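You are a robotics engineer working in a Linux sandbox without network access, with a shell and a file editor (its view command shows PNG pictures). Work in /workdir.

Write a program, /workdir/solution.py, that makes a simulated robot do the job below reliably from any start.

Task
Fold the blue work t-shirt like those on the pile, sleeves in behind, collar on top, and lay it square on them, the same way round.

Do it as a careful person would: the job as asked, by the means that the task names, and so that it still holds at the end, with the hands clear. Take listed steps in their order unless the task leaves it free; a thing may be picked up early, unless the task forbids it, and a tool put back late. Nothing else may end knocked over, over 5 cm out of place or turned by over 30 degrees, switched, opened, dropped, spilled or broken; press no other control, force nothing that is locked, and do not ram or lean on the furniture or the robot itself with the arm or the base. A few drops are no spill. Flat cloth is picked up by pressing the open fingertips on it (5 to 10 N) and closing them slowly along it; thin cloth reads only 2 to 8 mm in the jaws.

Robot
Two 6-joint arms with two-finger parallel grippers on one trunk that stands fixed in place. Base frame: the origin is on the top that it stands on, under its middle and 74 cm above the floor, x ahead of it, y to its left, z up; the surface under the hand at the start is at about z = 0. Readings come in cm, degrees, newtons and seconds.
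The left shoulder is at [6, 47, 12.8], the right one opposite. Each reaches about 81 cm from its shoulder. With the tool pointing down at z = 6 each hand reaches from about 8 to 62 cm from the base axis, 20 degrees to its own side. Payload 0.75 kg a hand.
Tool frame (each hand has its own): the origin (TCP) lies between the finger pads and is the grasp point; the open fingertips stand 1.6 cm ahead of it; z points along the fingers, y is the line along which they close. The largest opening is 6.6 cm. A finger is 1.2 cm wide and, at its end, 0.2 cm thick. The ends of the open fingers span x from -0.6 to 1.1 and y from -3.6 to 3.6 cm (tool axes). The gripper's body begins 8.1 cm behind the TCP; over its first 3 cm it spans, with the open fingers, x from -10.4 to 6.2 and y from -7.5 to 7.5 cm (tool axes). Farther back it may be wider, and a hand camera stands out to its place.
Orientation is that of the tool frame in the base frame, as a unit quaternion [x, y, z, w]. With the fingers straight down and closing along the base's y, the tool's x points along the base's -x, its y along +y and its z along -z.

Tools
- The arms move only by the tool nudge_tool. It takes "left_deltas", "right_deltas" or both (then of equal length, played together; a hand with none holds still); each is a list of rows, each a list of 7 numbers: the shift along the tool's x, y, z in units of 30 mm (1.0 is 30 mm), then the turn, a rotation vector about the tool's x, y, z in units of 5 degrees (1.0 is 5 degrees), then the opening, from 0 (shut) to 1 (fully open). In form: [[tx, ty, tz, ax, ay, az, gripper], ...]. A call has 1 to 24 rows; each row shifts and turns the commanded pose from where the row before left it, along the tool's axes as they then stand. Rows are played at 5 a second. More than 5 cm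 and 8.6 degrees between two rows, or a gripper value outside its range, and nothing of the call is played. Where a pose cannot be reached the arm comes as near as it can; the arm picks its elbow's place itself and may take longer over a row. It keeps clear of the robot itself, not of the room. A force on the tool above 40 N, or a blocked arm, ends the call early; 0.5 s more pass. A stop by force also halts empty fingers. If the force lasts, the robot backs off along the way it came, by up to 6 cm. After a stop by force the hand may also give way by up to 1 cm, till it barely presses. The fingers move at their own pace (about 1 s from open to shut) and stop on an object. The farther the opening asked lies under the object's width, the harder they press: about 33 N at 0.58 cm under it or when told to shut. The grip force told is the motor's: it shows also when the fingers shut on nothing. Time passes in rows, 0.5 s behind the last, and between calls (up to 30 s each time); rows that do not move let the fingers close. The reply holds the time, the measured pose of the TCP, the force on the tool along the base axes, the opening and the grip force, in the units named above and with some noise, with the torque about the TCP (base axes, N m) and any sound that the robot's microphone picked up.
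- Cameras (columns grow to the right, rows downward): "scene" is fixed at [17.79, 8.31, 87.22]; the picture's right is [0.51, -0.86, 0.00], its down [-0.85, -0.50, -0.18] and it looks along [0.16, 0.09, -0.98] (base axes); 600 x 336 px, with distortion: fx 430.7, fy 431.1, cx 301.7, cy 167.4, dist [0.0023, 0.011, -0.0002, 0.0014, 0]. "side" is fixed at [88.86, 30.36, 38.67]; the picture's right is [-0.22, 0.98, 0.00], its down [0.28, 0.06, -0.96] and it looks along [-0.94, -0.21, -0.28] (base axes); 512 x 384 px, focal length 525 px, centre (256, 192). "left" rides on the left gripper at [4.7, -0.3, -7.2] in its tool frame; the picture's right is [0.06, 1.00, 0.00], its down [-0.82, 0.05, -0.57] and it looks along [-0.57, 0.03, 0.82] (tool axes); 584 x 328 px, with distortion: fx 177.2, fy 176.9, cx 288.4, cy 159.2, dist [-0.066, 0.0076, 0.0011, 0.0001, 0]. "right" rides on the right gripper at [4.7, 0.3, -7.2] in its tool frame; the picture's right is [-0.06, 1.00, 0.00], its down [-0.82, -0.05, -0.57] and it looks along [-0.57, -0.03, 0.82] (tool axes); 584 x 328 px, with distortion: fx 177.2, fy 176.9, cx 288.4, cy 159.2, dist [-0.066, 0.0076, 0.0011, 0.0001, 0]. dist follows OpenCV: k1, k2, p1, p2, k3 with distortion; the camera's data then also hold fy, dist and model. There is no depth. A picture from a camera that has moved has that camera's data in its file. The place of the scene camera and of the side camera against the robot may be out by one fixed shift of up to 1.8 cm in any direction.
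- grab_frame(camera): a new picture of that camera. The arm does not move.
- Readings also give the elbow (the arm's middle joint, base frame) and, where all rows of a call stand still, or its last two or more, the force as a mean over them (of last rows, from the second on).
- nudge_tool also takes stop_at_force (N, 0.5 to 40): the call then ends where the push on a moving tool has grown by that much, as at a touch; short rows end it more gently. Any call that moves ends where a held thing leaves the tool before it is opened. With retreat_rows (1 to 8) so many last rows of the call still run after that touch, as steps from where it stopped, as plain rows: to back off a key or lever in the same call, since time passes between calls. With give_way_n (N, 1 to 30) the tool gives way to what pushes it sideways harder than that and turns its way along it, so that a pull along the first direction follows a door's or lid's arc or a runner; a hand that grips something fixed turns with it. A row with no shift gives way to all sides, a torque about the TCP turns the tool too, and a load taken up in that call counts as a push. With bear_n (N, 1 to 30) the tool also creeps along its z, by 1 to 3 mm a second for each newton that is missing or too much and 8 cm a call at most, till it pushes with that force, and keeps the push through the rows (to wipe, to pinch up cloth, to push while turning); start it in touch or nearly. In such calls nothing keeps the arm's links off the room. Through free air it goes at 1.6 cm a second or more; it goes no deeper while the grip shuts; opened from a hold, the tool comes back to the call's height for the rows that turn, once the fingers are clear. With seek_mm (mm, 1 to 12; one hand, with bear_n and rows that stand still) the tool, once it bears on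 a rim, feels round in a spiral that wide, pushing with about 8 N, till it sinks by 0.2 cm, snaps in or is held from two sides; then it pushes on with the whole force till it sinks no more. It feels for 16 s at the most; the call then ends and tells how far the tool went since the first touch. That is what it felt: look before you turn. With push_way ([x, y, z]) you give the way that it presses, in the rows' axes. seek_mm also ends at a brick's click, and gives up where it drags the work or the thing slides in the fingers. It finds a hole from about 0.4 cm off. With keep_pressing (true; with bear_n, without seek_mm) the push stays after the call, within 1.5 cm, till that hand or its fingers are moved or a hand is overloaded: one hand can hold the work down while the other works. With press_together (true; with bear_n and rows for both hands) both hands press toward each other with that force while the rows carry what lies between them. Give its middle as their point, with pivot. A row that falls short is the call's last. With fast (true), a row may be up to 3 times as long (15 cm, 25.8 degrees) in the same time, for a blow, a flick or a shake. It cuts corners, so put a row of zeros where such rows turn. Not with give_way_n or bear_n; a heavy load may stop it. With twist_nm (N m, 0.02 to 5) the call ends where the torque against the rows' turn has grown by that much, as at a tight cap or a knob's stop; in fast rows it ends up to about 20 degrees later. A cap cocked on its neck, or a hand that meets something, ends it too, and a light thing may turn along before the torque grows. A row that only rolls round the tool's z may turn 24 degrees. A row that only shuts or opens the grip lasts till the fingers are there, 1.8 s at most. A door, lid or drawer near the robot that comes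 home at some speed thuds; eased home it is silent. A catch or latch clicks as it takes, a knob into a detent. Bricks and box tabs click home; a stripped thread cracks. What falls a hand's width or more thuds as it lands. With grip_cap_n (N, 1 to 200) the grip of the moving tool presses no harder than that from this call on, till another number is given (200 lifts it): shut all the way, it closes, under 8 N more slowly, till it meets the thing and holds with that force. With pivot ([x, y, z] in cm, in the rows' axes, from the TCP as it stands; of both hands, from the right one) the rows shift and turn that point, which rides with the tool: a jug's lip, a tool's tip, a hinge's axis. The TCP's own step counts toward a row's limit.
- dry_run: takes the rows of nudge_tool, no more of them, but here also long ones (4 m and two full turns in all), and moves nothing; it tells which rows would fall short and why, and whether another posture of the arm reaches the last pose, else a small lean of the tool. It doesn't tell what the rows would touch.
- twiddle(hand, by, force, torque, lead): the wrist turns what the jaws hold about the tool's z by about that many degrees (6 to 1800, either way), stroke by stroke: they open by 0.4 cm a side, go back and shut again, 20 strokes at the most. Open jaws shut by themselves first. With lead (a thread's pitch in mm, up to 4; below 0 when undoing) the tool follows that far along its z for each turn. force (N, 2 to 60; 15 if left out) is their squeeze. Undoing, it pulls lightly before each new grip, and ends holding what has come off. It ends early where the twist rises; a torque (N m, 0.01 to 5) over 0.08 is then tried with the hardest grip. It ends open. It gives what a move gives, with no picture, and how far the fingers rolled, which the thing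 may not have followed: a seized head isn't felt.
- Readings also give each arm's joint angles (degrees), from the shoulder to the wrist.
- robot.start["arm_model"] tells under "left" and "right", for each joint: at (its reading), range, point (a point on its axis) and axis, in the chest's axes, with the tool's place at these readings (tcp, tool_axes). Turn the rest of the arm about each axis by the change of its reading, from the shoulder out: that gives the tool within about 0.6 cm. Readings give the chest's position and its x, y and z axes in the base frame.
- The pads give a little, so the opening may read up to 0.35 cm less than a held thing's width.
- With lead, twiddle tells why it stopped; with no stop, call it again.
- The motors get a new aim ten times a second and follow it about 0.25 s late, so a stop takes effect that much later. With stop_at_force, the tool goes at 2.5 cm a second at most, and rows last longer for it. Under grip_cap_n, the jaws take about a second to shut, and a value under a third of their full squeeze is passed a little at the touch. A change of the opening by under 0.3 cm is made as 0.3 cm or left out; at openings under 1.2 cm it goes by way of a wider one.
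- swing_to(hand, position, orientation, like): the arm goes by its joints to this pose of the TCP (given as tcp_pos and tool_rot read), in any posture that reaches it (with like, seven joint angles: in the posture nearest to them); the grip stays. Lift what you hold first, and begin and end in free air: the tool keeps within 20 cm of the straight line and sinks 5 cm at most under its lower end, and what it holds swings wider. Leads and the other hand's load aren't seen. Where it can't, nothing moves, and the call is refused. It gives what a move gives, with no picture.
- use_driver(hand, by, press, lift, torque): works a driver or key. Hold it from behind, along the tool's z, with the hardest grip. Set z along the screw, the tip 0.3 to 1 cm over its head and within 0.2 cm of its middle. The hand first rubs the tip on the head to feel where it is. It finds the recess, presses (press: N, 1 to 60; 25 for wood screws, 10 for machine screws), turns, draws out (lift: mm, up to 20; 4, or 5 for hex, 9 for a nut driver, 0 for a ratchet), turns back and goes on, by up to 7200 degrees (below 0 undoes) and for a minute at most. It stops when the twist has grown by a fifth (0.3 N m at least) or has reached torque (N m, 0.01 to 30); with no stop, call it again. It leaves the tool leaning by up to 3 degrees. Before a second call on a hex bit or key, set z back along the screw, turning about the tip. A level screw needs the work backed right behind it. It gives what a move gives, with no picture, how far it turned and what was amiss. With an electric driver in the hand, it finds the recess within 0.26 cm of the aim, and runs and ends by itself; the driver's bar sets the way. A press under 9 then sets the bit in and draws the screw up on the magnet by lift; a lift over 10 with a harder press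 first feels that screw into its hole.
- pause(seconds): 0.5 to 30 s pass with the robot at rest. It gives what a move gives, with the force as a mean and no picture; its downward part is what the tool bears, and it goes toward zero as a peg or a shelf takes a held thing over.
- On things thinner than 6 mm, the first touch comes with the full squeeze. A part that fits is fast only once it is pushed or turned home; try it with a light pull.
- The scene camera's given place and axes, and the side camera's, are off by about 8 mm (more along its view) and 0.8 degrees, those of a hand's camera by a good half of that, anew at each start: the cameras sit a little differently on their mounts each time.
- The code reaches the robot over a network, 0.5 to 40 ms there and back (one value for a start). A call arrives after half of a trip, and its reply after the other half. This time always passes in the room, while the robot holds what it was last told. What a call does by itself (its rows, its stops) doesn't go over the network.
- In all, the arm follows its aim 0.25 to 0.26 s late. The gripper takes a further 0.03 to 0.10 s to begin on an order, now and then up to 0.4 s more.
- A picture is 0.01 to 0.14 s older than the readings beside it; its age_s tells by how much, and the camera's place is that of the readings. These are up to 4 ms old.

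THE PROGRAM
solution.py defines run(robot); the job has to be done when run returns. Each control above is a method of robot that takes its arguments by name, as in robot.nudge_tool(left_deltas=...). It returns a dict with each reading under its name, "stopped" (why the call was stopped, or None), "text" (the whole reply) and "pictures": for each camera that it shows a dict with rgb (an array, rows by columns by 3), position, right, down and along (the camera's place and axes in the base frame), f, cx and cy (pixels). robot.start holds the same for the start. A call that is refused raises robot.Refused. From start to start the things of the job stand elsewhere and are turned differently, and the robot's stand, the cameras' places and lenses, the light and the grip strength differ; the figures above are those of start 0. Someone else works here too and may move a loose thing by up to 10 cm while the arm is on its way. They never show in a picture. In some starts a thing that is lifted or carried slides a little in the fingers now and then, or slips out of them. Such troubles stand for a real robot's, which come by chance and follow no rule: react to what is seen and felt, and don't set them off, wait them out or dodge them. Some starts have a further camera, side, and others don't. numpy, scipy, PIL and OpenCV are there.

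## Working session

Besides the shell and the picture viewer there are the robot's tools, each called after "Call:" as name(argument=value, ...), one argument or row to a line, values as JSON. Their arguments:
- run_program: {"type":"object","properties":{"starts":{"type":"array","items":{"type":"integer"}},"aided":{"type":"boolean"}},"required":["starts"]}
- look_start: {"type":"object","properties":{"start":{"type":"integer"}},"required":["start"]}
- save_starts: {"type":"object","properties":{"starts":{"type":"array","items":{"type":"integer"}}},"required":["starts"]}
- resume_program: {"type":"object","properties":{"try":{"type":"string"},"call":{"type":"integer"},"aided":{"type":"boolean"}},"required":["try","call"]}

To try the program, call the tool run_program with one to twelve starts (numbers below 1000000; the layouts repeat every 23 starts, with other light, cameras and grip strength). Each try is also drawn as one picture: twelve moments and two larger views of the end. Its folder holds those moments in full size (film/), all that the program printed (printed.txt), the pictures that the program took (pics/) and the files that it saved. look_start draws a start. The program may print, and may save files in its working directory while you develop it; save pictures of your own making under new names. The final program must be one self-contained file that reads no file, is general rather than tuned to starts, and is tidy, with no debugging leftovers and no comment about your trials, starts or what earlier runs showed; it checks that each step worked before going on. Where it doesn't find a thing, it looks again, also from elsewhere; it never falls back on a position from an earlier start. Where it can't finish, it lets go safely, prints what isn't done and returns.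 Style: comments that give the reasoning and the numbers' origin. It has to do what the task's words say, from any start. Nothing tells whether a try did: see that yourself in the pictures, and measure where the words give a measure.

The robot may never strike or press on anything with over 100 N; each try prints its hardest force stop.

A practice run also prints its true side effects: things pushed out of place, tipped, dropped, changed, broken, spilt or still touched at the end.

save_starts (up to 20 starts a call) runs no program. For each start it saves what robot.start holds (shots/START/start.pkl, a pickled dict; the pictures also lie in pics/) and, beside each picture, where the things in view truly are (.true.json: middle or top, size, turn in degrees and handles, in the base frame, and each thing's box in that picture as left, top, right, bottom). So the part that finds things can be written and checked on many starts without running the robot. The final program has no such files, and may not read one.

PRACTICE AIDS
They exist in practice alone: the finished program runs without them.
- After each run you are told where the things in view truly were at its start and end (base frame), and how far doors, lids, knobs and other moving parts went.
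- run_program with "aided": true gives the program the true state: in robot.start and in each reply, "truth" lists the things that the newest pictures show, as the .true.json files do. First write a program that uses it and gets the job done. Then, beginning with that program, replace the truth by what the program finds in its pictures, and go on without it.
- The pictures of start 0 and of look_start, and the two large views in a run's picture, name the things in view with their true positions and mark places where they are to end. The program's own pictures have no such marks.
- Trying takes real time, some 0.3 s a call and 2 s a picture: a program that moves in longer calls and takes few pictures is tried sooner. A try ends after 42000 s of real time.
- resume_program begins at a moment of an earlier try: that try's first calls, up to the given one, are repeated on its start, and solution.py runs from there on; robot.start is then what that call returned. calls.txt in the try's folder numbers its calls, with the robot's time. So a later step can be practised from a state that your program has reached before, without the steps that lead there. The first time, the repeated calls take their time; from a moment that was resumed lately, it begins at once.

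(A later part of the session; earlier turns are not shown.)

```bash
cd /workdir && sed -n 300,418p src/job.py
```

```text
            a.check([N])
            plan = s.look([P], hanging=True)
            cloth = GRID[plan.cloth]
            if len(cloth):
                place = at_tip(plan, cloth[(cloth @ [-.2, 1]).argmax()], 3.)
                note('tail', plan, dots=[place[:2]])  # DBG
                if can_pinch(P, place) and place[1] > start - 22:
                    a.pinch({P: place}, gap=.6)
                    return s.stretch(36, s.middle(5), 52, top - 21, 4.5, 76)
        raise Stopped('the tail is not to be seen')

    def sees_print(s, views, pose):
        """Whether any of the print shows on a trailed shirt, which may reach past the table's edge."""
        return find_print(Plan(views, s.table + [9, 0, 0, 0], pile=s.pile), pose, .6) is not None

    def find_shoulder(s):
        """With the diagonal trailed over the table; mirrors so that N has the hem's corner."""
        views, found = s.views([]), []
        for _ in range(2):
            plan = Plan(views, s.table, pile=s.pile)
            score, pose, place = free_shoulder(plan, s.arms.at(N)[:2])
            found.append((score, place, score > 0 and s.sees_print(views, pose)))
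            note('lobe' + str(len(found)), plan, [placed(pose, SHIRT.corners)], [place[:2]], pose=pose, share=score, back=not found[-1][2])  # DBG
            s.mirror(views)
        score, place, chest_up = max(found, key=lambda f: f[0])
        if score > found[0][0]:
            s.mirror()
        return place if score else None, chest_up

    def trail(s, span):
        a, y, far = s.arms, s.middle(6), min(s.far_edge() + 7, 67)
        a.go(s.pair(22, y, 50, span), {'rows': 2}, *[s.pair(x, y, z, span) for x, z in ((40, 30), (56, 12), (far, 6))], step=4.9)
        a.check(BOTH)
        found = s.find_shoulder()
        a.go(*[s.pair(far - back, s.middle(6), z, span - slack) for back, z, slack in ((8, 13, 2), (18, 14, 4), (19, 5, 20))], step=6)
        a.release([P])
        return found

    def hang_by_side(s, holds):
        """Lifts the shirt by one side and gives the span to hold it at. If that is not a side's length, P lets go."""
        s.arms.pinch(holds, gap=.9 if len(holds) == 1 else .75)
        span = s.stretch(46, s.middle(), 54, 50, 4, 66)
        if 49 < span < 64.7:
            return span - 1
        s.arms.release([P], up=4)

    def change_sides(s, span, surely):
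        """Trails the hanging shirt out and takes it by its other side, unless that would put its back on top."""
        a, y, part, far = s.arms, s.middle(2), U < -8, min(s.far_edge() + 2, 65)
        low = max(7, 71 - far)
        a.go(s.pair(19, y, 53, span), {'rows': 2}, *[s.pair(x, y, z, span) for x, z in ((41, 31), (far - 5, low + 5), (far, low))], step=4.9)
        a.check(BOTH)
        views = s.views([])
        plan = Plan(views, s.table, pile=s.pile)
        pose = plan.search(SHIRT.points[part], SHIRT.normals[part], range(-20, 21, 5), (np.multiply(SHOULDER_HOLD, [1, -1]), a.at(P)[:2] + [low / 2, 0], 12))
        pose, share = plan.fit_part(part, pose)
        pose, top_share = plan.fit_near(SHIRT, pose, -18, 5, 14)
        holds = side_holds(plan, pose, -1) if max(share, top_share) > .65 else None
        note('other', plan, [placed(pose, SHIRT.corners)], [p[:2] for p in (holds or {}).values()], pose=pose, share=share, top=top_share, surely=surely)  # DBG
        if holds and not (surely or s.sees_print(views, pose)):
            return span
        back = min(s.far_edge() - 7, 59)
        a.go(s.pair(back + 1, y, low + 3, span - 2), s.pair(back, y, 3.5, span - 4), step=6)
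        a.release(BOTH if holds else [P])
        return holds and s.hang_by_side(holds)

    def lay(s, span):
        a, y, ends = s.arms, s.middle(), np.array([13.5, 10.5])
        a.go(s.pair(66, y, 52, span), {'rows': 2}, step=5)
        a.check(BOTH)
        last = min(span - 1.5, 61)
        ways = ((39, 33, 0), (19, 11, .5), (5, 3, 1), (0, 2.2, 1))
        aside = np.clip(y, last / 2 - 31.1, 32.3 - last / 2) - y
        a.go(*[s.pair(ends + x, y + share * aside, z, span + share * (last - span)) for x, z, share in ways], step=4.9)
        a.release(BOTH)

    def lay_from_corner(s, stale=False):
        a, by_sleeve = s.arms, False
        while True:
            s.mind_time()
            span = s.take_tail()
            if span < DIAGONAL or stale:
                a.release([N], up=4)
                s.mirror()
                by_sleeve = stale = False
                continue
            if by_sleeve:
                s.mirror()
            shoulder, chest_up = s.trail(span)
            if shoulder is None:
                tip = s.free_tip()
                by_sleeve, stale = tip is not None, tip is None
                if by_sleeve:
                    s.lift(P, tip)
                continue
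            span, by_sleeve = s.hang_by_side({P: shoulder}), False
            if span and not chest_up:
                span = s.change_sides(span, surely=False)
            if span:
                return s.lay(span)

    def mind_time(s):
        if s.arms.last['time'] > PATIENCE:
            raise Stopped('the shirt has not come to lie flat in time')

    def find_flat(s, views):
        """Plan and fit of the shirt, mirrored so that, if it lies open, its collar is toward +y."""
        found = []
        for _ in range(2):
            plan = Plan(views, s.table + [3, 0, 0, 0], pile=s.pile)
            hem, hem_share, top, top_share = find_open(plan)
            found.append((plan, hem if hem_share > .75 else None, top if top_share > .75 else None, hem_share + top_share))
            if plan.area > 1500:  # DBG
                ink = find_print(plan, hem); note('laid' + 'b' * (len(found) - 1), plan, [placed(top, SHIRT.points[V < 30]), placed(hem, SHIRT.points[V > 35])], hem=hem, top=top, shares=[hem_share, top_share], ink=[] if ink is None else local(hem, ink[:2]), near=[edge_at(plan, hem, -1, v) for v in (37, 55)])  # DBG
            if plan.area < 1800:
                return plan, None, None
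            if found[-1][3] > max(1.75, found[0][3] - .01) or found[-1][3] > found[0][3]:
                return found[-1][:3]
            s.mirror(views)
```

```bash
cd /workdir && cat src/vision.py src/sight.py
```

```text
import cv2, numpy as np
from scipy.optimize import least_squares
from scipy.spatial.transform import Rotation as Rot
from scipy import ndimage

UNSEEN, TABLE, CLOTH, BEYOND = 0, 1, 2, 3
PLATES = np.array([[6., 47.], [6., -47.]])
PLATE_HALF = 10.2
PX = 4.
MAP_X, MAP_Y = (-26., 82.), (-100., 100.)
GRID = np.stack(np.meshgrid(np.arange(*MAP_X, 1 / PX), np.arange(*MAP_Y, 1 / PX), indexing='ij'), -1)

def unit(v):
    v = np.asarray(v, float)
    return v / np.maximum(np.linalg.norm(v, axis=-1, keepdims=True), 1e-9)
def heading(deg):
    return np.stack([np.cos(np.radians(deg)), np.sin(np.radians(deg))], -1)
def angle(v):
    return float(np.degrees(np.arctan2(v[1], v[0])))
def cell(p):
    return (np.asarray(p, float)[..., :2] - [MAP_X[0], MAP_Y[0]]) * PX
def sample(image, p, order=0):
    return ndimage.map_coordinates(image, np.moveaxis(cell(p), -1, 0), order=order, mode='constant')

class View:
    def __init__(s, picture, side):
        s.flip = np.array([1., side, 1.])
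        s.pos = np.array(picture['position'], float) * s.flip
        s.axes = np.array([picture[k] for k in ('right', 'down', 'along')], float) * s.flip
        s.focal = np.array([picture['f'], picture.get('fy', picture['f'])])
        s.centre = np.array([picture['cx'], picture['cy']])
        s.dist = np.array(picture.get('dist', np.zeros(5)), float)
        rgb = cv2.GaussianBlur(np.asarray(picture['rgb'], np.float32), (0, 0), .7) + 3
        patch = s.read(rgb, GRID[cell([5, 0]).astype(int)[0]:cell([48, 0]).astype(int)[0]:4, 220:580:4], 0).reshape(-1, 3)
        patch = patch[patch.min(1) > 0]
        light = patch.sum(1)
        white = np.median(patch[light >= .8 * np.percentile(light, 95)], 0)
        s.rgb = rgb / white
        smooth = cv2.GaussianBlur(s.rgb, (0, 0), .8)
        blue, green = np.log(smooth[..., 2] / smooth[..., 0]), np.log(smooth[..., 1] / smooth[..., 0])
        light = s.rgb.mean(2)
        s.label = np.full(light.shape, UNSEEN, np.uint8)
        s.label[(blue < -.17) & (light > .15)] = BEYOND
        s.label[blue > .22] = CLOTH
        s.label[(blue > .22) & (green > .5)] = BEYOND
        s.label[(light > .64) & (np.abs(blue) < .17)] = TABLE
        s.edges = {k: s.outline(k) for k in (TABLE, CLOTH)}
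    def mirror(s):
        s.pos, s.axes = s.pos * [1, -1, 1], s.axes * [1, -1, 1]
    def pixel(s, p, z):
        q = (np.concatenate([p[..., :2], np.full_like(p[..., :1], z)], -1) - s.pos) @ s.axes.T
        xy = q[..., :2] / np.maximum(q[..., 2:], 1e-3)
        r = (xy * xy).sum(-1, keepdims=True)
        px = xy * (1 + s.dist[0] * r + s.dist[1] * r * r) * s.focal + s.centre
        return np.where(r < 6, px, -99).astype(np.float32)
    def read(s, image, p, z, how=cv2.INTER_LINEAR):
        return cv2.remap(image, s.pixel(p, z), None, how)
    def rays(s, px):
        K = np.array([[s.focal[0], 0, s.centre[0]], [0, s.focal[1], s.centre[1]], [0, 0, 1]])
        xy = cv2.undistortPoints(px.reshape(-1, 1, 2).astype(float), K, s.dist).reshape(-1, 2)
        return np.c_[xy, np.ones(len(xy))]
    def outline(s, kind):
        """Border of one kind: ray of each point, ray of a neighbour along the border and outside it, and what lies outside"""
        soft = cv2.GaussianBlur((s.label == kind).astype(np.float32), (0, 0), 1.2)
        gx, gy = cv2.Sobel(soft, cv2.CV_32F, 1, 0, scale=1 / 8), cv2.Sobel(soft, cv2.CV_32F, 0, 1, scale=1 / 8)
        inside = (soft > .5).astype(np.uint8)
        rim = inside > cv2.erode(inside, np.ones((3, 3), np.uint8))
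        rim[:4], rim[-4:], rim[:, :4], rim[:, -4:] = 0, 0, 0, 0
        v, u = np.nonzero(rim & (np.hypot(gx, gy) > .15))
        if not len(v): v, u = np.array([5]), np.array([5])
        g = np.c_[gx[v, u], gy[v, u]]
        out = -unit(g)
        px = np.c_[u, v] + out * ((soft[v, u] - .5) / np.maximum(np.linalg.norm(g, axis=1), .1))[:, None]
        beyond = ndimage.map_coordinates(s.label, (px + 3.5 * out).T[::-1], order=0, mode='nearest')
        return s.rays(px), s.rays(px + out[:, ::-1] * [1, -1]), s.rays(px + out), beyond
    def ground(s, rays, z, nudge=np.zeros(6)):
        d = rays @ s.axes @ Rot.from_rotvec(np.radians(nudge[:3])).as_matrix().T
        o = s.pos + nudge[3:]
        return o[:2] + d[:, :2] * ((o[2] - z) / np.maximum(-d[:, 2], .05))[:, None]
    def border(s, kind, z, nudge=np.zeros(6)):
        rays, along, out, beyond = s.edges[kind]
        p = s.ground(rays, z, nudge)
        t = unit(s.ground(along, z, nudge) - p)
        n = t[:, ::-1] * [1, -1]
        return p, n * np.sign(((s.ground(out, z, nudge) - p) * n).sum(1))[:, None], beyond
    def settle(s, nudge):
        s.axes, s.pos = s.axes @ Rot.from_rotvec(np.radians(nudge[:3])).as_matrix().T, s.pos + nudge[3:]

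SIDES = np.array([[1., 0], [-1, 0], [0, 1], [0, -1]])
SIDE_FROM = (44., 0., 40., 40.)
OCTAGON = heading(np.array([-135., -90, -45, 0, 45, 90, 135]))

def mode(values, width):
    v = np.sort(values)
    count = np.searchsorted(v, v + width) - np.arange(len(v))
    i = count.argmax()
    return float(np.median(v[i:i + count[i]])), int(count[i])

def register(views, spreads, table=None):
    """Correct the views' poses by the base plates and the table's edges."""
    fixed = table is not None
    table = np.array(table, float) if fixed else np.full(4, np.nan)
    x = np.zeros((len(views), 6))
    for gate in (6., 4., 2.5, 1.2, .7):
        found, seen = [], [[] for _ in SIDES]
        for i, v in enumerate(views):
            p, n, beyond = v.border(TABLE, .2, x[i])
            close = np.linalg.norm(p - v.pos[:2], axis=1) < 1.7 * v.pos[2]
            for centre in PLATES:
                for normal in OCTAGON:
                    d = p - centre
                    ok = close & (beyond == UNSEEN) & (n @ normal < -.95) & (np.abs(d @ [normal[1], -normal[0]]) < 3.2 + gate) & (np.abs(d @ normal - PLATE_HALF) < gate)
                    if ok.sum() >= 4:
                        middle, count = mode(d[ok] @ normal, 1.)
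                        ok &= np.abs(d @ normal - middle) < .6
                        found.append((i, v.edges[TABLE][0][ok], normal, centre @ normal + PLATE_HALF, None, min(1, count / 15)))
            for k, normal in enumerate(SIDES):
                ok = close & (beyond == BEYOND) & (n @ normal > .96) & (p @ normal > SIDE_FROM[k])
                if fixed:
                    ok &= np.abs(p @ normal - table[k]) < 2 * gate
                if ok.sum() >= 25:
                    middle, count = mode(p[ok] @ normal, gate)
                    ok &= np.abs(p @ normal - middle) < gate
                    if count >= 25:
                        found.append((i, v.edges[TABLE][0][ok], normal, None, k, 1.5))
                        seen[k].append(middle)
        if not fixed:
            table = np.array([np.median(m) if m else np.nan for m in seen])
        found = [(i, rays[::max(1, len(rays) // 25)], *rest) for i, rays, *rest in found]
        def residuals(z):
            nudges, sides = z[:-4].reshape(-1, 6), z[-4:]
            r = [((views[i].ground(rays, .2, nudges[i]) @ normal) - (at if k is None else sides[k])) * weight / .15 / np.sqrt(len(rays))
                 for i, rays, normal, at, k, weight in found]
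            return np.concatenate(r + [(nudges / spreads).ravel(), (sides - np.nan_to_num(table)) * (20 if fixed else .01)])
        z = least_squares(residuals, np.r_[x.ravel(), np.nan_to_num(table)], loss='soft_l1', max_nfev=8).x
        x = z[:-4].reshape(-1, 6)
        if not fixed:
            table = np.where(np.isnan(table), np.nan, z[-4:])
    for v, nudge in zip(views, x):
        v.settle(nudge)
    for i, v in enumerate(views):
        v.nudge = x[i]
        v.marks = (sum(f[0] == i and f[4] is None for f in found), sum(f[0] == i and f[4] is not None for f in found))
    return table
SCENE_SPREAD = np.array([.7, .7, .7, 1.2, 1.2, 1.6])
HAND_SPREAD = np.array([3., 3., 3., .6, .6, .6])
from vision import *

class Outline:
    """A closed pattern outline as points 1 cm apart with outward normals. Axes: across the shirt, and toward its collar."""
    def __init__(s, half):
        half = np.array(half, float) * [1, -1]
        s.corners = np.r_[half, half[::-1] * [-1, 1]]
        points, normals = [], []
        for a, b in zip(s.corners, np.roll(s.corners, -1, 0)):
            n = int(round(np.linalg.norm(b - a)))
            points += [a + (b - a) * (k + .5) / n for k in range(n)]
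            normals += [unit(b - a)[::-1] * [-1, 1]] * n
        s.points, s.normals = np.array(points), np.array(normals)
        s.u, s.v = s.points[:, 0], -s.points[:, 1]

TOP = [(0, 1.8), (4, 1.4), (7.3, 0), (8.8, 1.6)]
LENGTH, HALF_BODY, HALF_FOLDED, FOLDED_LENGTH = 65., 23.5, 14., 35.4
SHIRT = Outline(TOP + [(20.3, 6), (36.5, 17), (28, 28.5), (23.7, 25.5), (HALF_BODY, LENGTH)])
PILE = Outline(np.array(TOP + [(HALF_FOLDED, 4.2), (13.2, FOLDED_LENGTH)]) - [0, FOLDED_LENGTH / 2])
PILE_TOP = 5.9

def turned(p, deg):
    c, s = heading(deg)
    return np.asarray(p, float) @ np.array([[c, s], [-s, c]])
def placed(pose, p):
    return turned(p, pose[2]) + pose[:2]
def local(pose, p):
    return turned(np.asarray(p, float) - pose[:2], -pose[2])
def spot(pose, u, v):
    return placed(pose, [u, -v])
def wrap(deg, turn=360):
    return (deg + turn / 2) % turn - turn / 2
def mirrored(pose):
    return np.array([pose[0], -pose[1], wrap(180 - pose[2])])
def signed_distance(mask):
    inside, outside = (cv2.distanceTransform(m.astype(np.uint8), cv2.DIST_L2, 5) for m in (mask, ~mask))
    return cv2.GaussianBlur(np.where(mask, .5 - inside, outside - .5) / PX, (0, 0), 1.)
def filled(polygon):
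    mask = np.zeros(GRID.shape[:2], np.uint8)
    cv2.fillPoly(mask, [np.round(cell(polygon)[:, ::-1] * 16).astype(np.int32)], 1, shift=4)
    return mask > 0
PILE_DISTANCE = signed_distance(filled(PILE.corners + [25, 0]))
def from_pile(pose, p):
    q = cell(local(pose, p) + [25, 0])
    return ndimage.map_coordinates(PILE_DISTANCE, np.moveaxis(q, -1, 0), order=1, mode='nearest')

class Plan:
    """The cloth at one height, seen from above and merged from all views."""
    def __init__(s, views, table, z=.4, pile=None, hanging=False):
        s.views = views
        vote, weight, free = (np.zeros(GRID.shape[:2], np.float32) for _ in range(3))
        s.rgb, colour_weight = np.zeros((*GRID.shape[:2], 3), np.float32), vote + 1e-6
        for v in views:
            says = cv2.GaussianBlur(np.float32([0, -1, 1, -1])[v.label], (0, 0), .7)
            says = v.read(says, GRID, z)
            if pile is not None:
                rim = placed(pile, PILE.corners * 1.1)
                shadow = np.r_[rim, v.pos[:2] + (rim - v.pos[:2]) * v.pos[2] / (v.pos[2] - PILE_TOP - 1)]
                says[filled(cv2.convexHull(shadow.astype(np.float32))[:, 0])] = 0
            sharp = (v.focal[0] * v.pos[2] / (((GRID - v.pos[:2])**2).sum(-1) + v.pos[2]**2))**3
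            vote, weight, free = vote + says * sharp, weight + np.abs(says) * sharp, np.minimum(free, says)
            s.rgb += v.read(v.rgb, GRID, z) * (np.abs(says) * sharp)[..., None]
            colour_weight += np.abs(says) * sharp
        s.rgb /= colour_weight[..., None]
        far, _, left, right = np.nan_to_num(table, nan=99) - .7
        x, y = GRID[..., 0], GRID[..., 1]
        top = (x < min(far, 70)) & (x > 1.5) & (y < left) & (y > -right) & (np.hypot(x, y) > 5)
        s.known = top & (weight > .3)
        cloth = s.known & (vote > 0)
        if hanging:
            cloth &= free > -.5
        cloth = ndimage.binary_fill_holes(cv2.morphologyEx(cloth.astype(np.uint8), cv2.MORPH_OPEN, np.ones((3, 3), np.uint8)))
        parts, count = ndimage.label(cloth)
        sizes = np.bincount(parts.ravel(), minlength=2)[1:] / PX**2
        s.cloth = np.isin(parts, 1 + np.flatnonzero(sizes > max(15, .15 * sizes.max())))
        s.known |= s.cloth
        s.area = s.cloth.sum() / PX**2
        s.evidence = np.where(s.cloth, 1., np.where(s.known, -1., 0.)).astype(np.float32)
        nearest = ndimage.distance_transform_edt(~s.known, return_distances=False, return_indices=True)
        s.distance = signed_distance(s.cloth[tuple(nearest)]).clip(-99, 99)
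        s.slope = np.gradient(cv2.GaussianBlur(s.distance, (0, 0), 2.), 1 / PX)
        s.trusted = cv2.erode(s.known.astype(np.uint8), np.ones((3, 3), np.uint8))

    def search(s, points, normals, turns, anchor=None, solid=None):
        """Pose at which cloth lies just inside the given outline points and none just outside."""
        step, reach = int(PX), int(np.linalg.norm(points, axis=1).max()) + 5
        coarse = cv2.GaussianBlur(s.evidence, (0, 0), 2.)[::step, ::step]
        best = -np.inf, None
        for turn in turns:
            kernel = np.zeros((2 * reach + 1,) * 2, np.float32)
            for offset in (-3, -1.2, 1.2, 3):
                np.add.at(kernel, tuple(np.round(turned(points + offset * normals, turn) + reach).astype(int).T), -np.sign(offset) / 4 / len(points))
            if solid is not None:
                np.add.at(kernel, tuple(np.round(turned(solid, turn) + reach).astype(int).T), 1 / len(solid))
            score = cv2.filter2D(coarse, -1, kernel, borderType=cv2.BORDER_CONSTANT)
            if anchor is not None:
                point, at, slack = anchor
                score -= .1 * (np.linalg.norm(GRID[::step, ::step] + turned(point, turn) - at, axis=-1) / slack)**2
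            i = np.unravel_index(score.argmax(), score.shape)
            if score[i] > best[0]:
                best = score[i], np.r_[GRID[::step, ::step][i], turn]
        return best[1]

    def fit(s, points, normals, pose, weights=1.):
        """Refine a pose; also gives the share of the points in view that lie within 1 cm of the cloth's edge."""
        pose, middle = np.array(pose, float), np.average(points, 0, np.ones(len(points)) * weights)
        for gate in (3, 3, 2, 2, 1.5, 1, 1, .7, .7, .7):
            p, n, pivot = placed(pose, points), turned(normals, pose[2]), placed(pose, middle)
            miss, seen = sample(s.distance, p, 1), sample(s.trusted, p) * weights
            facing = (np.stack([sample(g, p, 1) for g in s.slope], -1) * n).sum(1) > .6
            w = seen * facing / (1 + (miss / gate)**2)**2
            arm = p - pivot
            J = np.c_[n, np.radians(arm[:, 0] * n[:, 1] - arm[:, 1] * n[:, 0])]
            move = np.linalg.solve(J.T @ (J * w[:, None]) + np.diag([.5, .5, .02]), -J.T @ (w * miss))
            pose[2] += move[2]
            pose[:2] = pivot + move[:2] - turned(middle, pose[2])
        return pose, float((seen * facing * (np.abs(miss) < 1)).sum() / max(seen.sum(), .6 * np.sum(np.ones(len(points)) * weights)))

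    def fit_near(s, outline, pose, u, v, radius):
        return s.fit(outline.points, outline.normals, pose, np.exp(-(np.hypot(outline.u - u, outline.v - v) / radius)**4))

    def fit_part(s, part, pose):
        return s.fit(SHIRT.points[part], SHIRT.normals[part], pose)

    def traces(s, pose, part):
        """Share of a part of the pattern that lies within 1 cm of an edge in view."""
        p = placed(pose, SHIRT.points[part])
        return float((sample(s.trusted, p) * (np.abs(sample(s.distance, p, 1)) < 1)).mean())

    def rim(s, start, direction):
        """Where the cloth ends, going from start in this direction (degrees): the median of three rays 1 cm apart."""
        steps = np.arange(0, 60, .1)
        rays = start + np.arange(-1, 2)[:, None, None] * heading(direction + 90) + steps[:, None] * heading(direction)
        outside = sample(s.distance, rays, 1) >= 0
        outside[:, -1] = True
        return start + np.median(steps[outside.argmax(1)]) * heading(direction)

    def ink(s, within):
        """Places of the white and of the yellow lettering."""
        red, blue = s.rgb[..., 0], s.rgb[..., 2]
        inked = within & (red > 1.6 * np.median(red[within]))
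        yellow = inked & (red > 1.15 * blue)
        return GRID[inked & (blue > 1.25 * np.median(blue[within]))], GRID[yellow]

def find_pile(views, table, guess=None, top=PILE_TOP):
    plan = Plan(views, table, top)
    solid = np.mgrid[-12:12.1:2, -14:16.1:2].reshape(2, -1).T * [1, -1]
    if guess is None:
        pose = plan.search(PILE.points, PILE.normals, range(0, 360, 6), solid=solid)
        white, yellow = plan.ink(plan.cloth & (from_pile(pose, GRID) < -4))
        if len(white) and len(yellow) and local(pose, white.mean(0))[1] < local(pose, yellow.mean(0))[1]:
            pose[2] += 180
    else:
        pose = plan.search(PILE.points, PILE.normals, guess[2] + np.arange(-48, 49, 6), (np.zeros(2), guess[:2], 10), solid)
    for gate in (4, 2, 1.2):
        rims, weights = [], []
        for v in views:
            rays, _, _, beyond = v.edges[TABLE]
            p = np.stack([v.ground(rays, z) for z in np.linspace(.6, top - .4, 4)])
            ok = (np.abs(from_pile(pose, p).min(0)) < gate) & (beyond == CLOTH)
            rims.append(p[:, ok])
            weights.append(np.full(ok.sum(), v.focal[0] / np.linalg.norm(v.pos - [*pose[:2], 0]) / 5))
        rims, weights = np.concatenate(rims, 1), np.concatenate(weights)
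        if len(weights) < 40:
            return None
        pose = least_squares(lambda q: from_pile(q, rims).min(0) * weights, pose, loss='cauchy', f_scale=.4, diff_step=1e-3, x_scale=[1, 1, 4]).x
    pose[2] = wrap(pose[2])
    inside = sample(plan.evidence, placed(pose, solid))
    return pose if (inside > 0).mean() > .25 and (inside < 0).mean() < .17 else None
```

```bash
cd /workdir && cat src/arms.py src/shove.py src/dbg.py
```

```text
from sight import *
import time  # DBG
from dbg import *  # DBG

P, N = 'P', 'N'
BOTH = (P, N)
SIGN = {P: 1, N: -1}
SHOULDER = {h: np.array([6., 47. * SIGN[h], 12.8]) for h in BOTH}
UPPER, FORE, HAND = 30.58, 30.0, 19.97
DOWN = Rot.from_quat([0, 1, 0, 0])
OUT = 'outward'
MIRROR = np.array([1, -1, 1, -1, 1, 1, -1])
TILTS = np.arange(-30., 135., .5)

class Stopped(Exception):
    """A step has not gone as planned."""

def azimuth(hand, p):
    return angle(np.asarray(p[:2]) - SHOULDER[hand][:2])

def radius(hand, p):
    return np.linalg.norm(np.asarray(p)[..., :2] - SHOULDER[hand][:2], axis=-1)

def leant(lean):
    """The turn that swings fingers from straight down toward lean (degrees along x and y)."""
    return Rot.from_rotvec(np.asarray(lean, float) @ [[0, -1, 0], [1, 0, 0]], degrees=True)

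def posture(hand, q, ease):
    """The orientation of pose q, tilted outward as far as the reach needs; None if nothing reaches."""
    out = heading(azimuth(hand, q))
    turns = leant(TILTS[:, None] * out) * (leant(q[5:]) * Rot.from_euler('z', q[3], degrees=True) * DOWN)
    fingers = turns.apply([0, 0, 1])
    wrist = q[:3] - HAND * fingers - SHOULDER[hand]
    r, d = np.linalg.norm(wrist[:, :2], axis=1), np.linalg.norm(wrist, axis=1)
    c = np.clip(d, 5, UPPER + FORE - 1e-6)
    upper = np.arctan2(r, wrist[:, 2]) - np.arccos((UPPER**2 + c * c - FORE**2) / (2 * UPPER * c))
    fore = upper + np.pi - np.arccos((UPPER**2 + FORE**2 - c * c) / (2 * UPPER * FORE))
    ahead = (unit(wrist[:, :2]) * fingers[:, :2]).sum(1)
    aside = np.abs((unit(wrist[:, :2]) * fingers[:, 1::-1]) @ [1, -1])
    under = ahead * np.cos(fore) - fingers[:, 2] * np.sin(fore) + .5 * aside
    bend = np.degrees(np.arccos(np.clip(ahead * np.sin(fore) + fingers[:, 2] * np.cos(fore), -1, 1)))
    ok = (d < 59.6) & (under > .2) & (bend < 120) & (np.degrees(upper) < 79) & (wrist[:, :2] @ out > 5)
    if not ok.any():
        return None
    cost = np.abs(TILTS) + 3 * np.maximum(d - ease, 0)**2 + .05 * np.maximum(35 - bend, 0)**2
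    return turns[int(np.argmin(np.where(ok, cost, np.inf)))]

def can_pinch(hand, p):
    return 16 < radius(hand, p[:2]) < 69.5 and np.linalg.norm(p[:2]) > 9.4 and p[0] > 5

def stance(hand, p, along, wish=0., about=0.):
    """Twist, pitch and lean that put both fingertips level on p and close them as nearly along `along` as the reach allows."""
    a = azimuth(hand, p)
    shy = 40 * SIGN[hand] * (np.linalg.norm(p[:2]) < 16)
    for off in (shy + wrap(along - a - 90 - shy, 180)) * np.linspace(1, 0, 10):
        for pitch in np.arange(wish, 33 if off else 60):
            lean = pitch * heading(a + off)
            if np.linalg.norm(p - HAND * leant(lean).apply([0, 0, -1]) - SHOULDER[hand]) < 58.6:
                return a + off + about, pitch, lean
    raise Stopped('a spot is out of reach')

class Arms:
    """pose = x, y, z, twist, grip, lean along x, lean along y, in the mirrored frame"""
    def __init__(s, robot):
        s.robot, s.side, s.last = robot, 1, robot.start
        s.name = {P: 'left', N: 'right'}
        s.pose, s.rot = {}, {}
        for h in BOTH:
            s.sync(h)
    def swap(s):
        s.side = -s.side
        s.name, s.rot = ({P: d[N], N: d[P]} for d in (s.name, s.rot))
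        s.pose = {P: s.pose[N] * MIRROR, N: s.pose[P] * MIRROR}
    def mirror(s, p):
        return np.array(p, float) * [1, s.side, 1]
    def mirror_turn(s, turn):
        return Rot.from_quat(turn.as_quat() * [s.side, 1, s.side, 1])
    def at(s, h):
        return s.mirror(s.last[s.name[h] + '_tcp_pos'])
    def opening(s, h):
        return s.last[s.name[h] + '_opening']
    def holds(s, h):
        return s.pose[h][4] == 0 and s.opening(h) > .08
    def check(s, hands):
        if not all(s.holds(h) for h in hands):
            raise Stopped('the shirt has slipped out')
    def sync(s, h):
        s.rot[h] = Rot.from_quat(s.last[s.name[h] + '_tool_rot'])
        x, y, z, w = (s.mirror_turn(s.rot[h]) * DOWN.inv()).as_quat()
        a = azimuth(h, s.at(h))
        twist = a + wrap(2 * np.degrees(np.arctan2(z, w)) - a)
        s.pose[h] = np.r_[s.at(h), twist, min(1., s.opening(h) / 6.6) if s.opening(h) > 1.6 else 0., 0., 0.]
    def reachable(s, h, q, ease):
        q = q.copy()
        q[3] = np.clip(q[3], azimuth(h, q) - 160, azimuth(h, q) + 160)
        for _ in range(120):
            turn = posture(h, q, ease)
            if turn is not None:
                return q, s.mirror_turn(turn)
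            d = q[:3] - SHOULDER[h]
            q[:3] += -.3 * unit(d) if np.linalg.norm(d) > 62 else .3 * unit(d * [1, 1, 0])
        raise Stopped('a pose is out of reach')
    def go(s, *ways, step=9., ease=56.):
        hands = [h for h in BOTH if any(h in w for w in ways)]
        cur = {h: s.pose[h].copy() for h in hands}
        rows, poses, fast = {h: [] for h in hands}, [], False
        pos, rot = {h: s.pose[h][:3].copy() for h in hands}, {h: s.rot[h] for h in hands}
        for w in ways:
            goal = {h: cur[h].copy() for h in hands}
            for h in hands:
                for i, v in enumerate(w.get(h, ())):
                    if v is not None:
                        goal[h][i] = azimuth(h, goal[h]) if v is OUT else v
            n = w.get('rows') or int(np.ceil(max(1, *[np.linalg.norm(goal[h][:3] - cur[h][:3]) / w.get('step', step) for h in hands])))
            for k in range(1, n + 1):
                aim = {h: s.reachable(h, cur[h] + (goal[h] - cur[h]) * k / n, w.get('ease', ease)) for h in hands}
                if k == n: [log('   clipped', h, rr(goal[h][:3]), rr(aim[h][0][:3])) for h in hands if np.linalg.norm(aim[h][0][:3] - goal[h][:3]) > .5]  # DBG
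                turn = {h: (rot[h].inv() * aim[h][1]).as_rotvec() for h in hands}
                parts = int(np.ceil(max(1, *[max(np.degrees(np.linalg.norm(turn[h])) / 22, np.linalg.norm(aim[h][0][:3] - pos[h]) / 14) for h in hands])))
                shift = {h: (aim[h][0][:3] - pos[h]) / parts for h in hands}
                for _ in range(parts):
                    for h in hands:
                        rv = turn[h] / parts
                        rows[h].append([float(v) for v in (*rot[h].inv().apply(s.mirror(shift[h])) / 3, *np.degrees(rv) / 5, np.clip(aim[h][0][4], 0, 1))])
                        fast |= bool(np.linalg.norm(shift[h]) > 4.95 or np.degrees(np.linalg.norm(rv)) > 8.5)
                        pos[h], rot[h] = pos[h] + shift[h], rot[h] * Rot.from_rotvec(rv)
                    poses.append({h: (np.r_[pos[h], aim[h][0][3:]], rot[h]) for h in hands})
            cur = goal
        for i in range(0, len(poses), 24):
            try:
                s.last = s.robot.nudge_tool(**{s.name[h] + '_deltas': rows[h][i:i + 24] for h in hands}, fast=fast)
            except s.robot.Refused as refusal:
                raise Stopped(str(refusal))
            for h, (q, turn) in poses[min(i + 24, len(poses)) - 1].items():
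                s.pose[h], s.rot[h] = q, turn
            log_move(s, hands, len(poses))  # DBG
            if s.last['stopped'] or 'out of reach' in s.last['text']:
                for h in hands:
                    s.sync(h)
                raise Stopped(s.last['stopped'] or 'a row fell short')
    def pinch(s, spots, gap=.9, z=0., above=10., least=.08):
        """spots: hand -> (x, y, closing direction)"""
        for deeper in (0, .2, .35):
            def at(share, up=0.):
                way = {}
                for h, (x, y, *how) in spots.items():
                    twist, pitch, lean = stance(h, np.array([x, y, z + 1]), *how)
                    press = min(.8, radius(h, [x, y]) / 50) + deeper
                    way[h] = [x, y, z + up + heading(pitch) @ [1.8, .7] - press, twist, gap * share, *lean]
                return way
            def shut(*shares):
                return [{**at(share), 'rows': 1} for share in shares]
            try:
                s.go(at(1, 2.5 if deeper else above), at(1, 2.5), {**at(1), 'rows': 2}, *shut(*np.linspace(1, 0, 2 + round(5 * gap)), 0, 0), ease=58.8)
            except Stopped as why:
                if 'left the tool' not in str(why):
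                    raise
                s.go(*shut(0, 0, 0), ease=58.8)
            spots = {h: place for h, place in spots.items() if s.opening(h) <= (least if deeper < .3 else .08)}
            if not spots:
                return
            s.release(spots, up=2)
        raise Stopped('the pinch is empty')
    def release(s, hands, gap=.45, up=12):
        """Open, and draw back along the fingers."""
        fingers = {h: s.mirror(s.rot[h].apply([0, 0, 1])) for h in hands}
        def back(by, rise=0.):
            return {h: [*(s.pose[h][:3] - by * fingers[h] + [0, 0, rise]), None, gap] for h in hands}
        s.go({**back(.1), 'rows': 1}, {**back(.5), 'rows': 3}, back(min(up, 4)), *[back(4, up - 4)] * int(up > 4), step=4.5, ease=58.8)
from arms import *
from scipy.spatial import cKDTree

GYRATION = 178.
FACES = np.array([14.2, 18.4, 14.2, 18.4])
SHOVES = np.array([[(face, offset, skew, length) for length in range(0, 43, 2)]
                   for face, most in enumerate((11, 9, 11, 2)) for offset in (-11, -9, -5, -2, 0, 2, 5, 9, 11) if abs(offset) <= most
                   for skew in (-18, -9, 0, 9, 18)], float)
RIM = np.array([(14.5 * a, 19 * b) for a in np.linspace(-1, 1, 6) for b in np.linspace(-1, 1, 7) if max(abs(a), abs(b)) == 1])

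def shoved(pose, shove, share=1.):
    """The pile's pose after this share of a shove, the point that is touched, and the inward direction there."""
    face, offset, skew, length = np.moveaxis(shove, -1, 0)
    depth = FACES[face.astype(int)]
    turn = np.degrees(-(depth * np.sin(np.radians(skew)) + offset * np.cos(np.radians(skew))) / GYRATION * length * share)
    inward = pose[2] + 90 * face
    middle = pose[:2] + (length * share * np.sinc(turn / 360))[..., None] * heading(inward + skew + turn / 2)
    touch = middle - depth[..., None] * heading(inward + turn) + offset[..., None] * heading(inward + turn + 90)
    return np.concatenate([middle, (pose[2] + turn)[..., None]], -1), touch, inward + turn

def misfit(pose, goal, slack):
    return np.abs(wrap(pose - goal) / slack).max(-1)

class Route:
    """What it costs, in shoves, to take the pile from anywhere to one goal."""
    def __init__(s, goal, slack, table, from_cloth, lean):
        s.goal, s.slack, s.lean, s.edges = goal, slack, lean, np.nan_to_num(table, nan=99)
        mast, plates = np.linalg.norm(GRID, axis=-1), np.min([radius(h, GRID) for h in BOTH], 0)
        s.pile_room = np.min([from_cloth - 1, mast - 7.5, plates - 12.5], 0).astype(np.float32)
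        s.hand_room = np.min([from_cloth - 4.5, mast - 11, plates - 19], 0).astype(np.float32)
        s.limit = np.minimum(s.edges - [13, 9, 14, 14], [50, 99, max(57, goal[1] + 3), 99])
        s.tightest = min(0, sample(s.pile_room, placed(goal, RIM)).min() - 1)
        last = s.moves(goal, -1)[0]
        last[:, 3] *= 1.3
        before = np.concatenate([s.moves(node[:3], -1)[0] + [0, 0, 0, node[3]] for node in s.thinned(last, [3, 3, 12])] + [last])
        s.tree = cKDTree(s.scaled(np.r_[[[*goal, 1]], last, s.thinned(before, [1, 1, 4])]))

    @staticmethod
    def thinned(nodes, cell_size):
        nodes = nodes[np.argsort(nodes[:, 3])]
        return nodes[np.unique(np.round(nodes[:, :3] / cell_size) @ [1e6, 1e3, 1], return_index=True)[1]]

    def scaled(s, nodes):
        return np.c_[wrap(nodes[:, :3] - s.goal) / [1, 1, 4], nodes[:, 3]]

    def moves(s, pose, sense, lenient=0.):
        """The shoves that start (sense 1) or end (-1) at this pose: their other ends and costs, the shoves, and the hands that can do them."""
        def room(image, p):
            q = cell(p).astype(np.float32)[..., ::-1]
            return cv2.remap(image, q.reshape(len(q), -1, 2).copy(), None, cv2.INTER_NEAREST).reshape(q.shape[:-1])
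        now, touch, inward = shoved(pose, SHOVES, sense)
        into, across = heading(inward), heading(now[..., 2])[..., None, :]
        clear = room(s.pile_room, now[..., None, :2] + RIM[:, :1] * across + RIM[:, 1:] * across[..., ::-1] * [-1, 1]).min(-1)
        hand = touch - 3 * into
        wrist = touch - (1 + HAND * np.sin(np.radians(s.lean))) * into
        free = (clear > min(s.tightest, clear[0, 0] - .5) - lenient) & (room(s.hand_room, hand) > -lenient / 2) & (room(s.hand_room, wrist) > -1.5)
        free &= (now[..., :2] @ SIDES.T < np.maximum(s.limit, SIDES @ pose[:2] + 1) + lenient).all(-1)
        free &= (touch @ SIDES.T + 3.3 * np.abs(into[..., ::-1] @ SIDES.T) < s.edges - .5).all(-1)
        able = []
        for h in BOTH:
            outward = (unit(wrist - SHOULDER[h][:2]) * into).sum(-1).clip(0, 1)
            able.append(free & (radius(h, wrist) < 57 + 6 * outward + lenient / 2) & ((hand[..., 0] > 12) | (hand[..., 1] * SIGN[h] > 0)))
        able = np.logical_and.accumulate(able, -1)
        ok = able.any(0) & (SHOVES[..., 3] > 0)
        _, _, skew, length = SHOVES[ok].T
        return np.c_[now[ok], 1 + .008 * length + .0006 * np.abs(skew) * (length + 10)], SHOVES[ok], able[:, ok].T

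    def next_shove(s, pose, barred=()):
        """The best shove from here and the hand for it; None if none helps."""
        def to_go(ends):
            near = misfit(ends[:, :3], s.goal, s.slack)
            return np.minimum(s.tree.query(s.scaled(ends * [1, 1, 1, 0]), p=1)[0], np.where(near < .9, 2.5 * near**2, np.inf))
        best = np.inf, None
        for lenient in (0, 2):
            ends, shoves, able = s.moves(pose, 1, lenient)
            if len(ends):
                costs = ends[:, 3] + to_go(ends) + .5 * lenient + 9 * np.isin(shoves[:, 0], barred)
                k = costs.argmin()
                if costs[k] < best[0]:
                    touch = shoved(pose, shoves[k], .5)[1]
                    best = costs[k], (shoves[k], min((h for h, ok in zip(BOTH, able[k]) if ok), key=lambda h: radius(h, touch)))
        return best[1]
import time, os, pickle, numpy as np, cv2
import sight as S
LOG=open('log.txt','a',buffering=1); T0=time.time()
try: ST=int(os.getcwd().split('start')[-1].split('_')[0])
except ValueError: ST=0
LOOKS=[]
def log(*a): LOG.write(' '.join(map(str,a))+'\n')
def rr(v,n=1): return np.round(np.array(v,float),n).tolist()
def log_move(s,hands,n):
    L=s.last
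    log(f"t={L['time']} w={time.time()-T0:.0f} n={n}", *[f"{h}{rr(s.pose[h][[0,1,2,3]])} t{np.degrees(np.arccos(np.clip(-s.rot[h].apply([0,0,1])[2],-1,1))):.0f} e{rr(s.at(h)-s.pose[h][:3])} F{rr(s.mirror(L[s.name[h]+'_contact_force']),0)} o{s.opening(h)}" for h in hands])
    ex=[l for l in L['text'].split('\n') if l.strip() and (not l.startswith(('left','right','time','chest','stops so')) or 'reach' in l)]
    if ex: log('    >>',ex)
def remember(job,replies):
    tr={}
    for r in replies:
        for t in r.get('truth',[]):
            if t['name'].startswith('blue'): tr['tee']=t
            elif t['name'].startswith('folded'): tr['slab%d'%min(2,t['centre'][2]//2)]=t
    LOOKS.append(dict(cams=[list(r['pictures'])[0] for r in replies],side=job.arms.side,truth=tr,table=job.table,pile=job.pile,pose={h:q.copy() for h,q in job.arms.pose.items()},tag=None))
    pickle.dump(LOOKS,open('looks.pkl','wb'))
    if 'tee' in tr: t=tr['tee']; log('  # truth',{k:t[k] for k in ('centre','own_corners','neck','lies_open','top_z','corners') if k in t})
    if len(replies)>1: log('  # slabs',job.arms.side,[tr[k]['centre']+[tr[k].get('yaw')] for k in sorted(tr) if k!='tee'])
def draw(plan,lines=(),dots=(),truth=None,side=1):
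    im=np.clip(plan.rgb*300,0,255).astype(np.uint8)[:,:,::-1].copy(); im=cv2.resize(im,None,fx=2,fy=2,interpolation=cv2.INTER_CUBIC)
    C=lambda p:(S.cell(np.array(p,float))[...,::-1]*2+.5).round().astype(np.int32)
    for x in range(0,70,10):
        for y in range(-80,81,10): cv2.circle(im,tuple(C([x,y]).tolist()),3 if x*y==0 else 1,(90,90,90),-1)
    for l,c in zip(lines,[(0,0,255),(0,200,0),(0,160,255),(255,0,255)]*3): cv2.polylines(im,[C(l)],False,c,1,cv2.LINE_AA)
    for d in dots: cv2.circle(im,tuple(C(d).tolist()),4,(0,255,255),-1)
    if truth and 'tee' in truth:
        for k in truth['tee']['own_corners']+[truth['tee']['neck']]: cv2.circle(im,tuple(C([k[0],k[1]*side]).tolist()),3,(255,0,255),-1)
    return im[::-1,::-1]
def note(tag,plan,lines=(),dots=(),**kw):
    L=LOOKS[-1]; L['tag']=tag; pickle.dump(LOOKS,open('looks.pkl','wb'))
    log('  #',len(LOOKS)-1,tag,{k:rr(v,2) for k,v in kw.items()},'area',round(plan.area),'dots',rr(dots))
    cv2.imwrite(f'v{len(LOOKS)-1:02d}_{tag}.jpg',draw(plan,lines,dots,L['truth'],L['side']))
def snap(job,tag,cams=('scene','side')):
    rs=[]
    for c in cams:
        try: rs.append(job.robot.grab_frame(camera=c))
        except job.robot.Refused: pass
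    remember(job,rs); LOOKS[-1]['tag']=tag; pickle.dump(LOOKS,open('looks.pkl','wb')); log('  #',len(LOOKS)-1,tag)
def robot_time(job): return job.arms.last['time']
```

```bash
cd /workdir && for s in 116 117 118 119 121 122 123 124 128 134 137 153; do echo "== $s"; grep -E "# [0-9]+ (done|far) |STOPPED flaw" keep/029_start$s/log.txt | cut -c1-230; done; cat tools/ear.py | head -40
```

```text
== 116
  # 24 far {'reach': [14.42, 15.28], 'slant': -0.33, 'rough': 3.18, 'neck': [37.28, 43.97, 1.93]} area 910 dots []
  # 26 done {'pile': [37.96, 26.49, 2.58], 'off': [2.69, -1.05, -0.36], 'beyond': [0.15, -0.68, -5.55, -0.69], 'rough': 3.73} area 809 dots []
STOPPED flaw the shirt is not square with the one below
  # 58 far {'reach': [15.48, 14.44], 'slant': 1.6, 'rough': 6.47, 'neck': [37.0, 43.55, 1.29]} area 944 dots []
  # 60 far {'reach': [14.97, 15.43], 'slant': 0.76, 'rough': 5.0, 'neck': [37.0, 43.55, 1.29]} area 944 dots []
  # 62 done {'pile': [37.55, 26.26, 0.78], 'off': [0.47, -0.12, -1.41], 'beyond': [0.48, 0.01, -0.62, -0.97], 'rough': 3.96} area 946 dots []
== 117
  # 14 far {'reach': [13.98, 14.46], 'slant': 1.6, 'rough': 3.37, 'neck': [38.91, 42.68, -0.66]} area 941 dots []
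  # 16 done {'pile': [38.47, 24.96, -1.75], 'off': [0.51, 0.81, -0.2], 'beyond': [-1.45, -0.24, -7.73, -0.76], 'rough': 3.38} area 855 dots []
== 118
  # 22 far {'reach': [13.8, 13.83], 'slant': 1.78, 'rough': 3.91, 'neck': [37.45, 43.63, 1.67]} area 932 dots []
  # 24 done {'pile': [37.91, 25.95, 0.21], 'off': [-1.87, 1.13, 4.02], 'beyond': [-0.25, -0.19, -2.27, -1.68], 'rough': 4.34} area 1058 dots []
== 119
  # 15 far {'reach': [14.63, 14.65], 'slant': -1.99, 'rough': 2.88, 'neck': [36.29, 43.43, -2.36]} area 888 dots []
  # 17 done {'pile': [35.69, 25.6, -0.31], 'off': [0.47, 0.42, -2.41], 'beyond': [0.37, 0.8, -3.19, -2.17], 'rough': 3.38} area 870 dots []
== 121
  # 19 far {'reach': [15.03, 14.28], 'slant': -5.05, 'rough': 4.87, 'neck': [36.99, 41.99, 7.04]} area 925 dots []
  # 21 far {'reach': [14.66, 14.84], 'slant': -3.48, 'rough': 4.07, 'neck': [36.99, 41.99, 7.04]} area 914 dots []
  # 23 done {'pile': [39.13, 24.54, 6.94], 'off': [-2.32, 0.59, -3.44], 'beyond': [0.61, 0.72, -4.13, -0.88], 'rough': 4.65} area 843 dots []
STOPPED flaw the shirt is not square with the one below
  # 50 far {'reach': [14.55, 13.95], 'slant': -8.87, 'rough': 8.97, 'neck': [36.8, 40.54, 4.7]} area 919 dots []
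  # 52 far {'reach': [15.25, 13.18], 'slant': -0.8, 'rough': 2.66, 'neck': [36.8, 40.54, 4.7]} area 940 dots []
  # 54 done {'pile': [37.85, 23.91, 3.16], 'off': [-0.35, 0.99, -1.36], 'beyond': [1.16, 0.53, -3.87, -2.88], 'rough': 3.19} area 815 dots []
== 122
  # 16 far {'reach': [13.56, 13.0], 'slant': -2.96, 'rough': 6.54, 'neck': [37.18, 42.49, -1.38]} area 671 dots []
  # 18 far {'reach': [13.38, 13.47], 'slant': 99.0, 'rough': 4.23, 'neck': [37.18, 42.49, -1.38]} area 677 dots []
  # 20 done {'pile': [36.49, 25.27, 0.07], 'off': [-1.24, -0.97, -8.58], 'beyond': [-0.92, 0.66, -0.83, -1.47], 'rough': 4.97} area 867 dots []
STOPPED flaw the shirt is not square with the one below
  # 44 far {'reach': [13.0, 13.0], 'slant': -11.28, 'rough': 7.46, 'neck': [34.61, 40.7, 4.63]} area 688 dots []
  # 46 far {'reach': [13.0, 13.0], 'slant': -0.51, 'rough': 5.63, 'neck': [34.61, 40.7, 4.63]} area 692 dots []
  # 48 far {'reach': [13.92, 15.6], 'slant': -0.29, 'rough': 2.93, 'neck': [34.61, 40.7, 4.63]} area 744 dots []
  # 50 done {'pile': [35.91, 23.4, 5.55], 'off': [-0.12, -0.29, 0.01], 'beyond': [1.11, 1.13, -0.75, -3.33], 'rough': 3.2} area 873 dots []
== 123
  # 17 far {'reach': [14.02, 13.0], 'slant': -9.94, 'rough': 3.45, 'neck': [35.57, 41.71, 1.51]} area 884 dots []
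  # 19 far {'reach': [14.27, 13.52], 'slant': -2.15, 'rough': 1.96, 'neck': [35.57, 41.71, 1.51]} area 924 dots []
  # 21 done {'pile': [36.16, 24.16, 1.81], 'off': [-0.17, -0.27, -0.59], 'beyond': [0.28, -0.08, -2.88, -0.53], 'rough': 2.56} area 911 dots []
== 124
  # 13 far {'reach': [14.3, 14.74], 'slant': -5.12, 'rough': 6.84, 'neck': [36.46, 41.52, 3.41]} area 910 dots []
  # 15 far {'reach': [14.1, 14.45], 'slant': -3.91, 'rough': 5.06, 'neck': [36.46, 41.52, 3.41]} area 905 dots []
  # 17 done {'pile': [37.65, 23.9, 3.68], 'off': [-0.96, 0.7, -4.51], 'beyond': [0.06, 0.5, -3.18, -0.92], 'rough': 4.14} area 909 dots []
== 128
  # 19 far {'reach': [14.1, 16.28], 'slant': 4.69, 'rough': 6.0, 'neck': [36.9, 41.86, 4.12]} area 904 dots []
  # 21 far {'reach': [13.0, 13.06], 'slant': -2.3, 'rough': 7.7, 'neck': [36.9, 41.86, 4.12]} area 844 dots []
  # 23 far {'reach': [13.66, 13.83], 'slant': -2.31, 'rough': 7.58, 'neck': [36.9, 41.86, 4.12]} area 875 dots []
  # 25 far {'reach': [13.87, 14.45], 'slant': -6.82, 'rough': 5.95, 'neck': [36.9, 41.86, 4.12]} area 890 dots []
  # 27 done {'pile': [38.42, 24.67, 4.59], 'off': [2.44, -0.68, -3.43], 'beyond': [-0.46, -0.01, -6.09, 0.86], 'rough': 4.44} area 804 dots []
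STOPPED flaw the shirt is not square with the one below
== 134
  # 14 far {'reach': [14.61, 13.24], 'slant': 2.16, 'rough': 6.51, 'neck': [36.78, 41.56, 1.11]} area 912 dots []
  # 16 far {'reach': [14.3, 15.36], 'slant': -2.59, 'rough': 6.25, 'neck': [36.78, 41.56, 1.11]} area 929 dots []
  # 18 far {'reach': [13.55, 13.74], 'slant': -9.51, 'rough': 6.55, 'neck': [36.78, 41.56, 1.11]} area 920 dots []
  # 20 far {'reach': [13.0, 14.66], 'slant': 2.77, 'rough': 6.41, 'neck': [36.78, 41.56, 1.11]} area 914 dots []
  # 22 done {'pile': [36.97, 24.11, 0.1], 'off': [0.71, 1.15, 4.35], 'beyond': [0.23, -0.42, -5.52, -0.45], 'rough': 6.67} area 812 dots []
== 137
  # 20 far {'reach': [14.32, 13.75], 'slant': -3.22, 'rough': 5.13, 'neck': [36.5, 44.59, 2.28]} area 923 dots []
  # 22 far {'reach': [13.37, 14.96], 'slant': -2.45, 'rough': 5.15, 'neck': [36.5, 44.59, 2.28]} area 917 dots []
  # 24 done {'pile': [37.37, 26.76, 2.9], 'off': [-0.59, 0.95, 0.6], 'beyond': [-0.17, 0.66, -2.72, -0.75], 'rough': 4.55} area 915 dots []
== 153
  # 41 far {'reach': [15.34, 14.98], 'slant': -7.06, 'rough': 7.83, 'neck': [39.28, 42.0, -2.24]} area 920 dots []
  # 43 far {'reach': [13.99, 14.7], 'slant': 0.47, 'rough': 6.08, 'neck': [39.28, 42.0, -2.24]} area 886 dots []
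  # 45 far {'reach': [14.49, 14.21], 'slant': -4.63, 'rough': 7.42, 'neck': [39.28, 42.0, -2.24]} area 882 dots []
  # 47 far {'reach': [14.24, 13.47], 'slant': 1.11, 'rough': 5.37, 'neck': [39.28, 42.0, -2.24]} area 877 dots []
  # 49 done {'pile': [38.29, 24.54, -1.93], 'off': [1.74, 1.16, 2.13], 'beyond': [-0.08, 0.76, -3.49, 0.08], 'rough': 4.96} area 890 dots []
import sys,pickle,numpy as np,re,glob
sys.path.insert(0,'/workdir/src')
from sight import local,wrap
for d in sorted(sum((glob.glob(f'/workdir/keep/{r}_start*') for r in sys.argv[1:]),[])):
    L=pickle.load(open(d+'/looks.pkl','rb')); log=open(d+'/log.txt').read()
    slab=None
    for i,l in enumerate(L):
        t=l['truth']
        if 'slab2' in t or 'slab2.0' in t: slab=t.get('slab2',t.get('slab2.0'))
        if l['tag']=='done' and slab:
            pre=log[:log.index(f'# {i} done')]
            hold=(['?']+re.findall(r'# hold (.*)',pre))[-1]; db=re.findall(r"doubled .*'length': ([\d.]+).*'ink': (\[.*?\]).*'left': (\[.*?\]), 'right': (\[.*?\])",pre)[-1]
            p=np.r_[slab['centre'][:2],slab['yaw']]; te=t['tee']; sd=l['side']
            f=lambda q:np.round(local(p,np.array(q)[:2])*[sd,1],1).tolist()
            c=sorted([f(q) for q in te['corners']],key=lambda q:(q[1]<0,q[0]))
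            print(d[14:].replace('start',''),'AB'[sd<0],hold,'L',db[0],'R',np.round(eval(db[3]),0)[1:],'| top',te['top_z'],'neck',f(te['neck']),'c',str(c).replace(' ',''))
```

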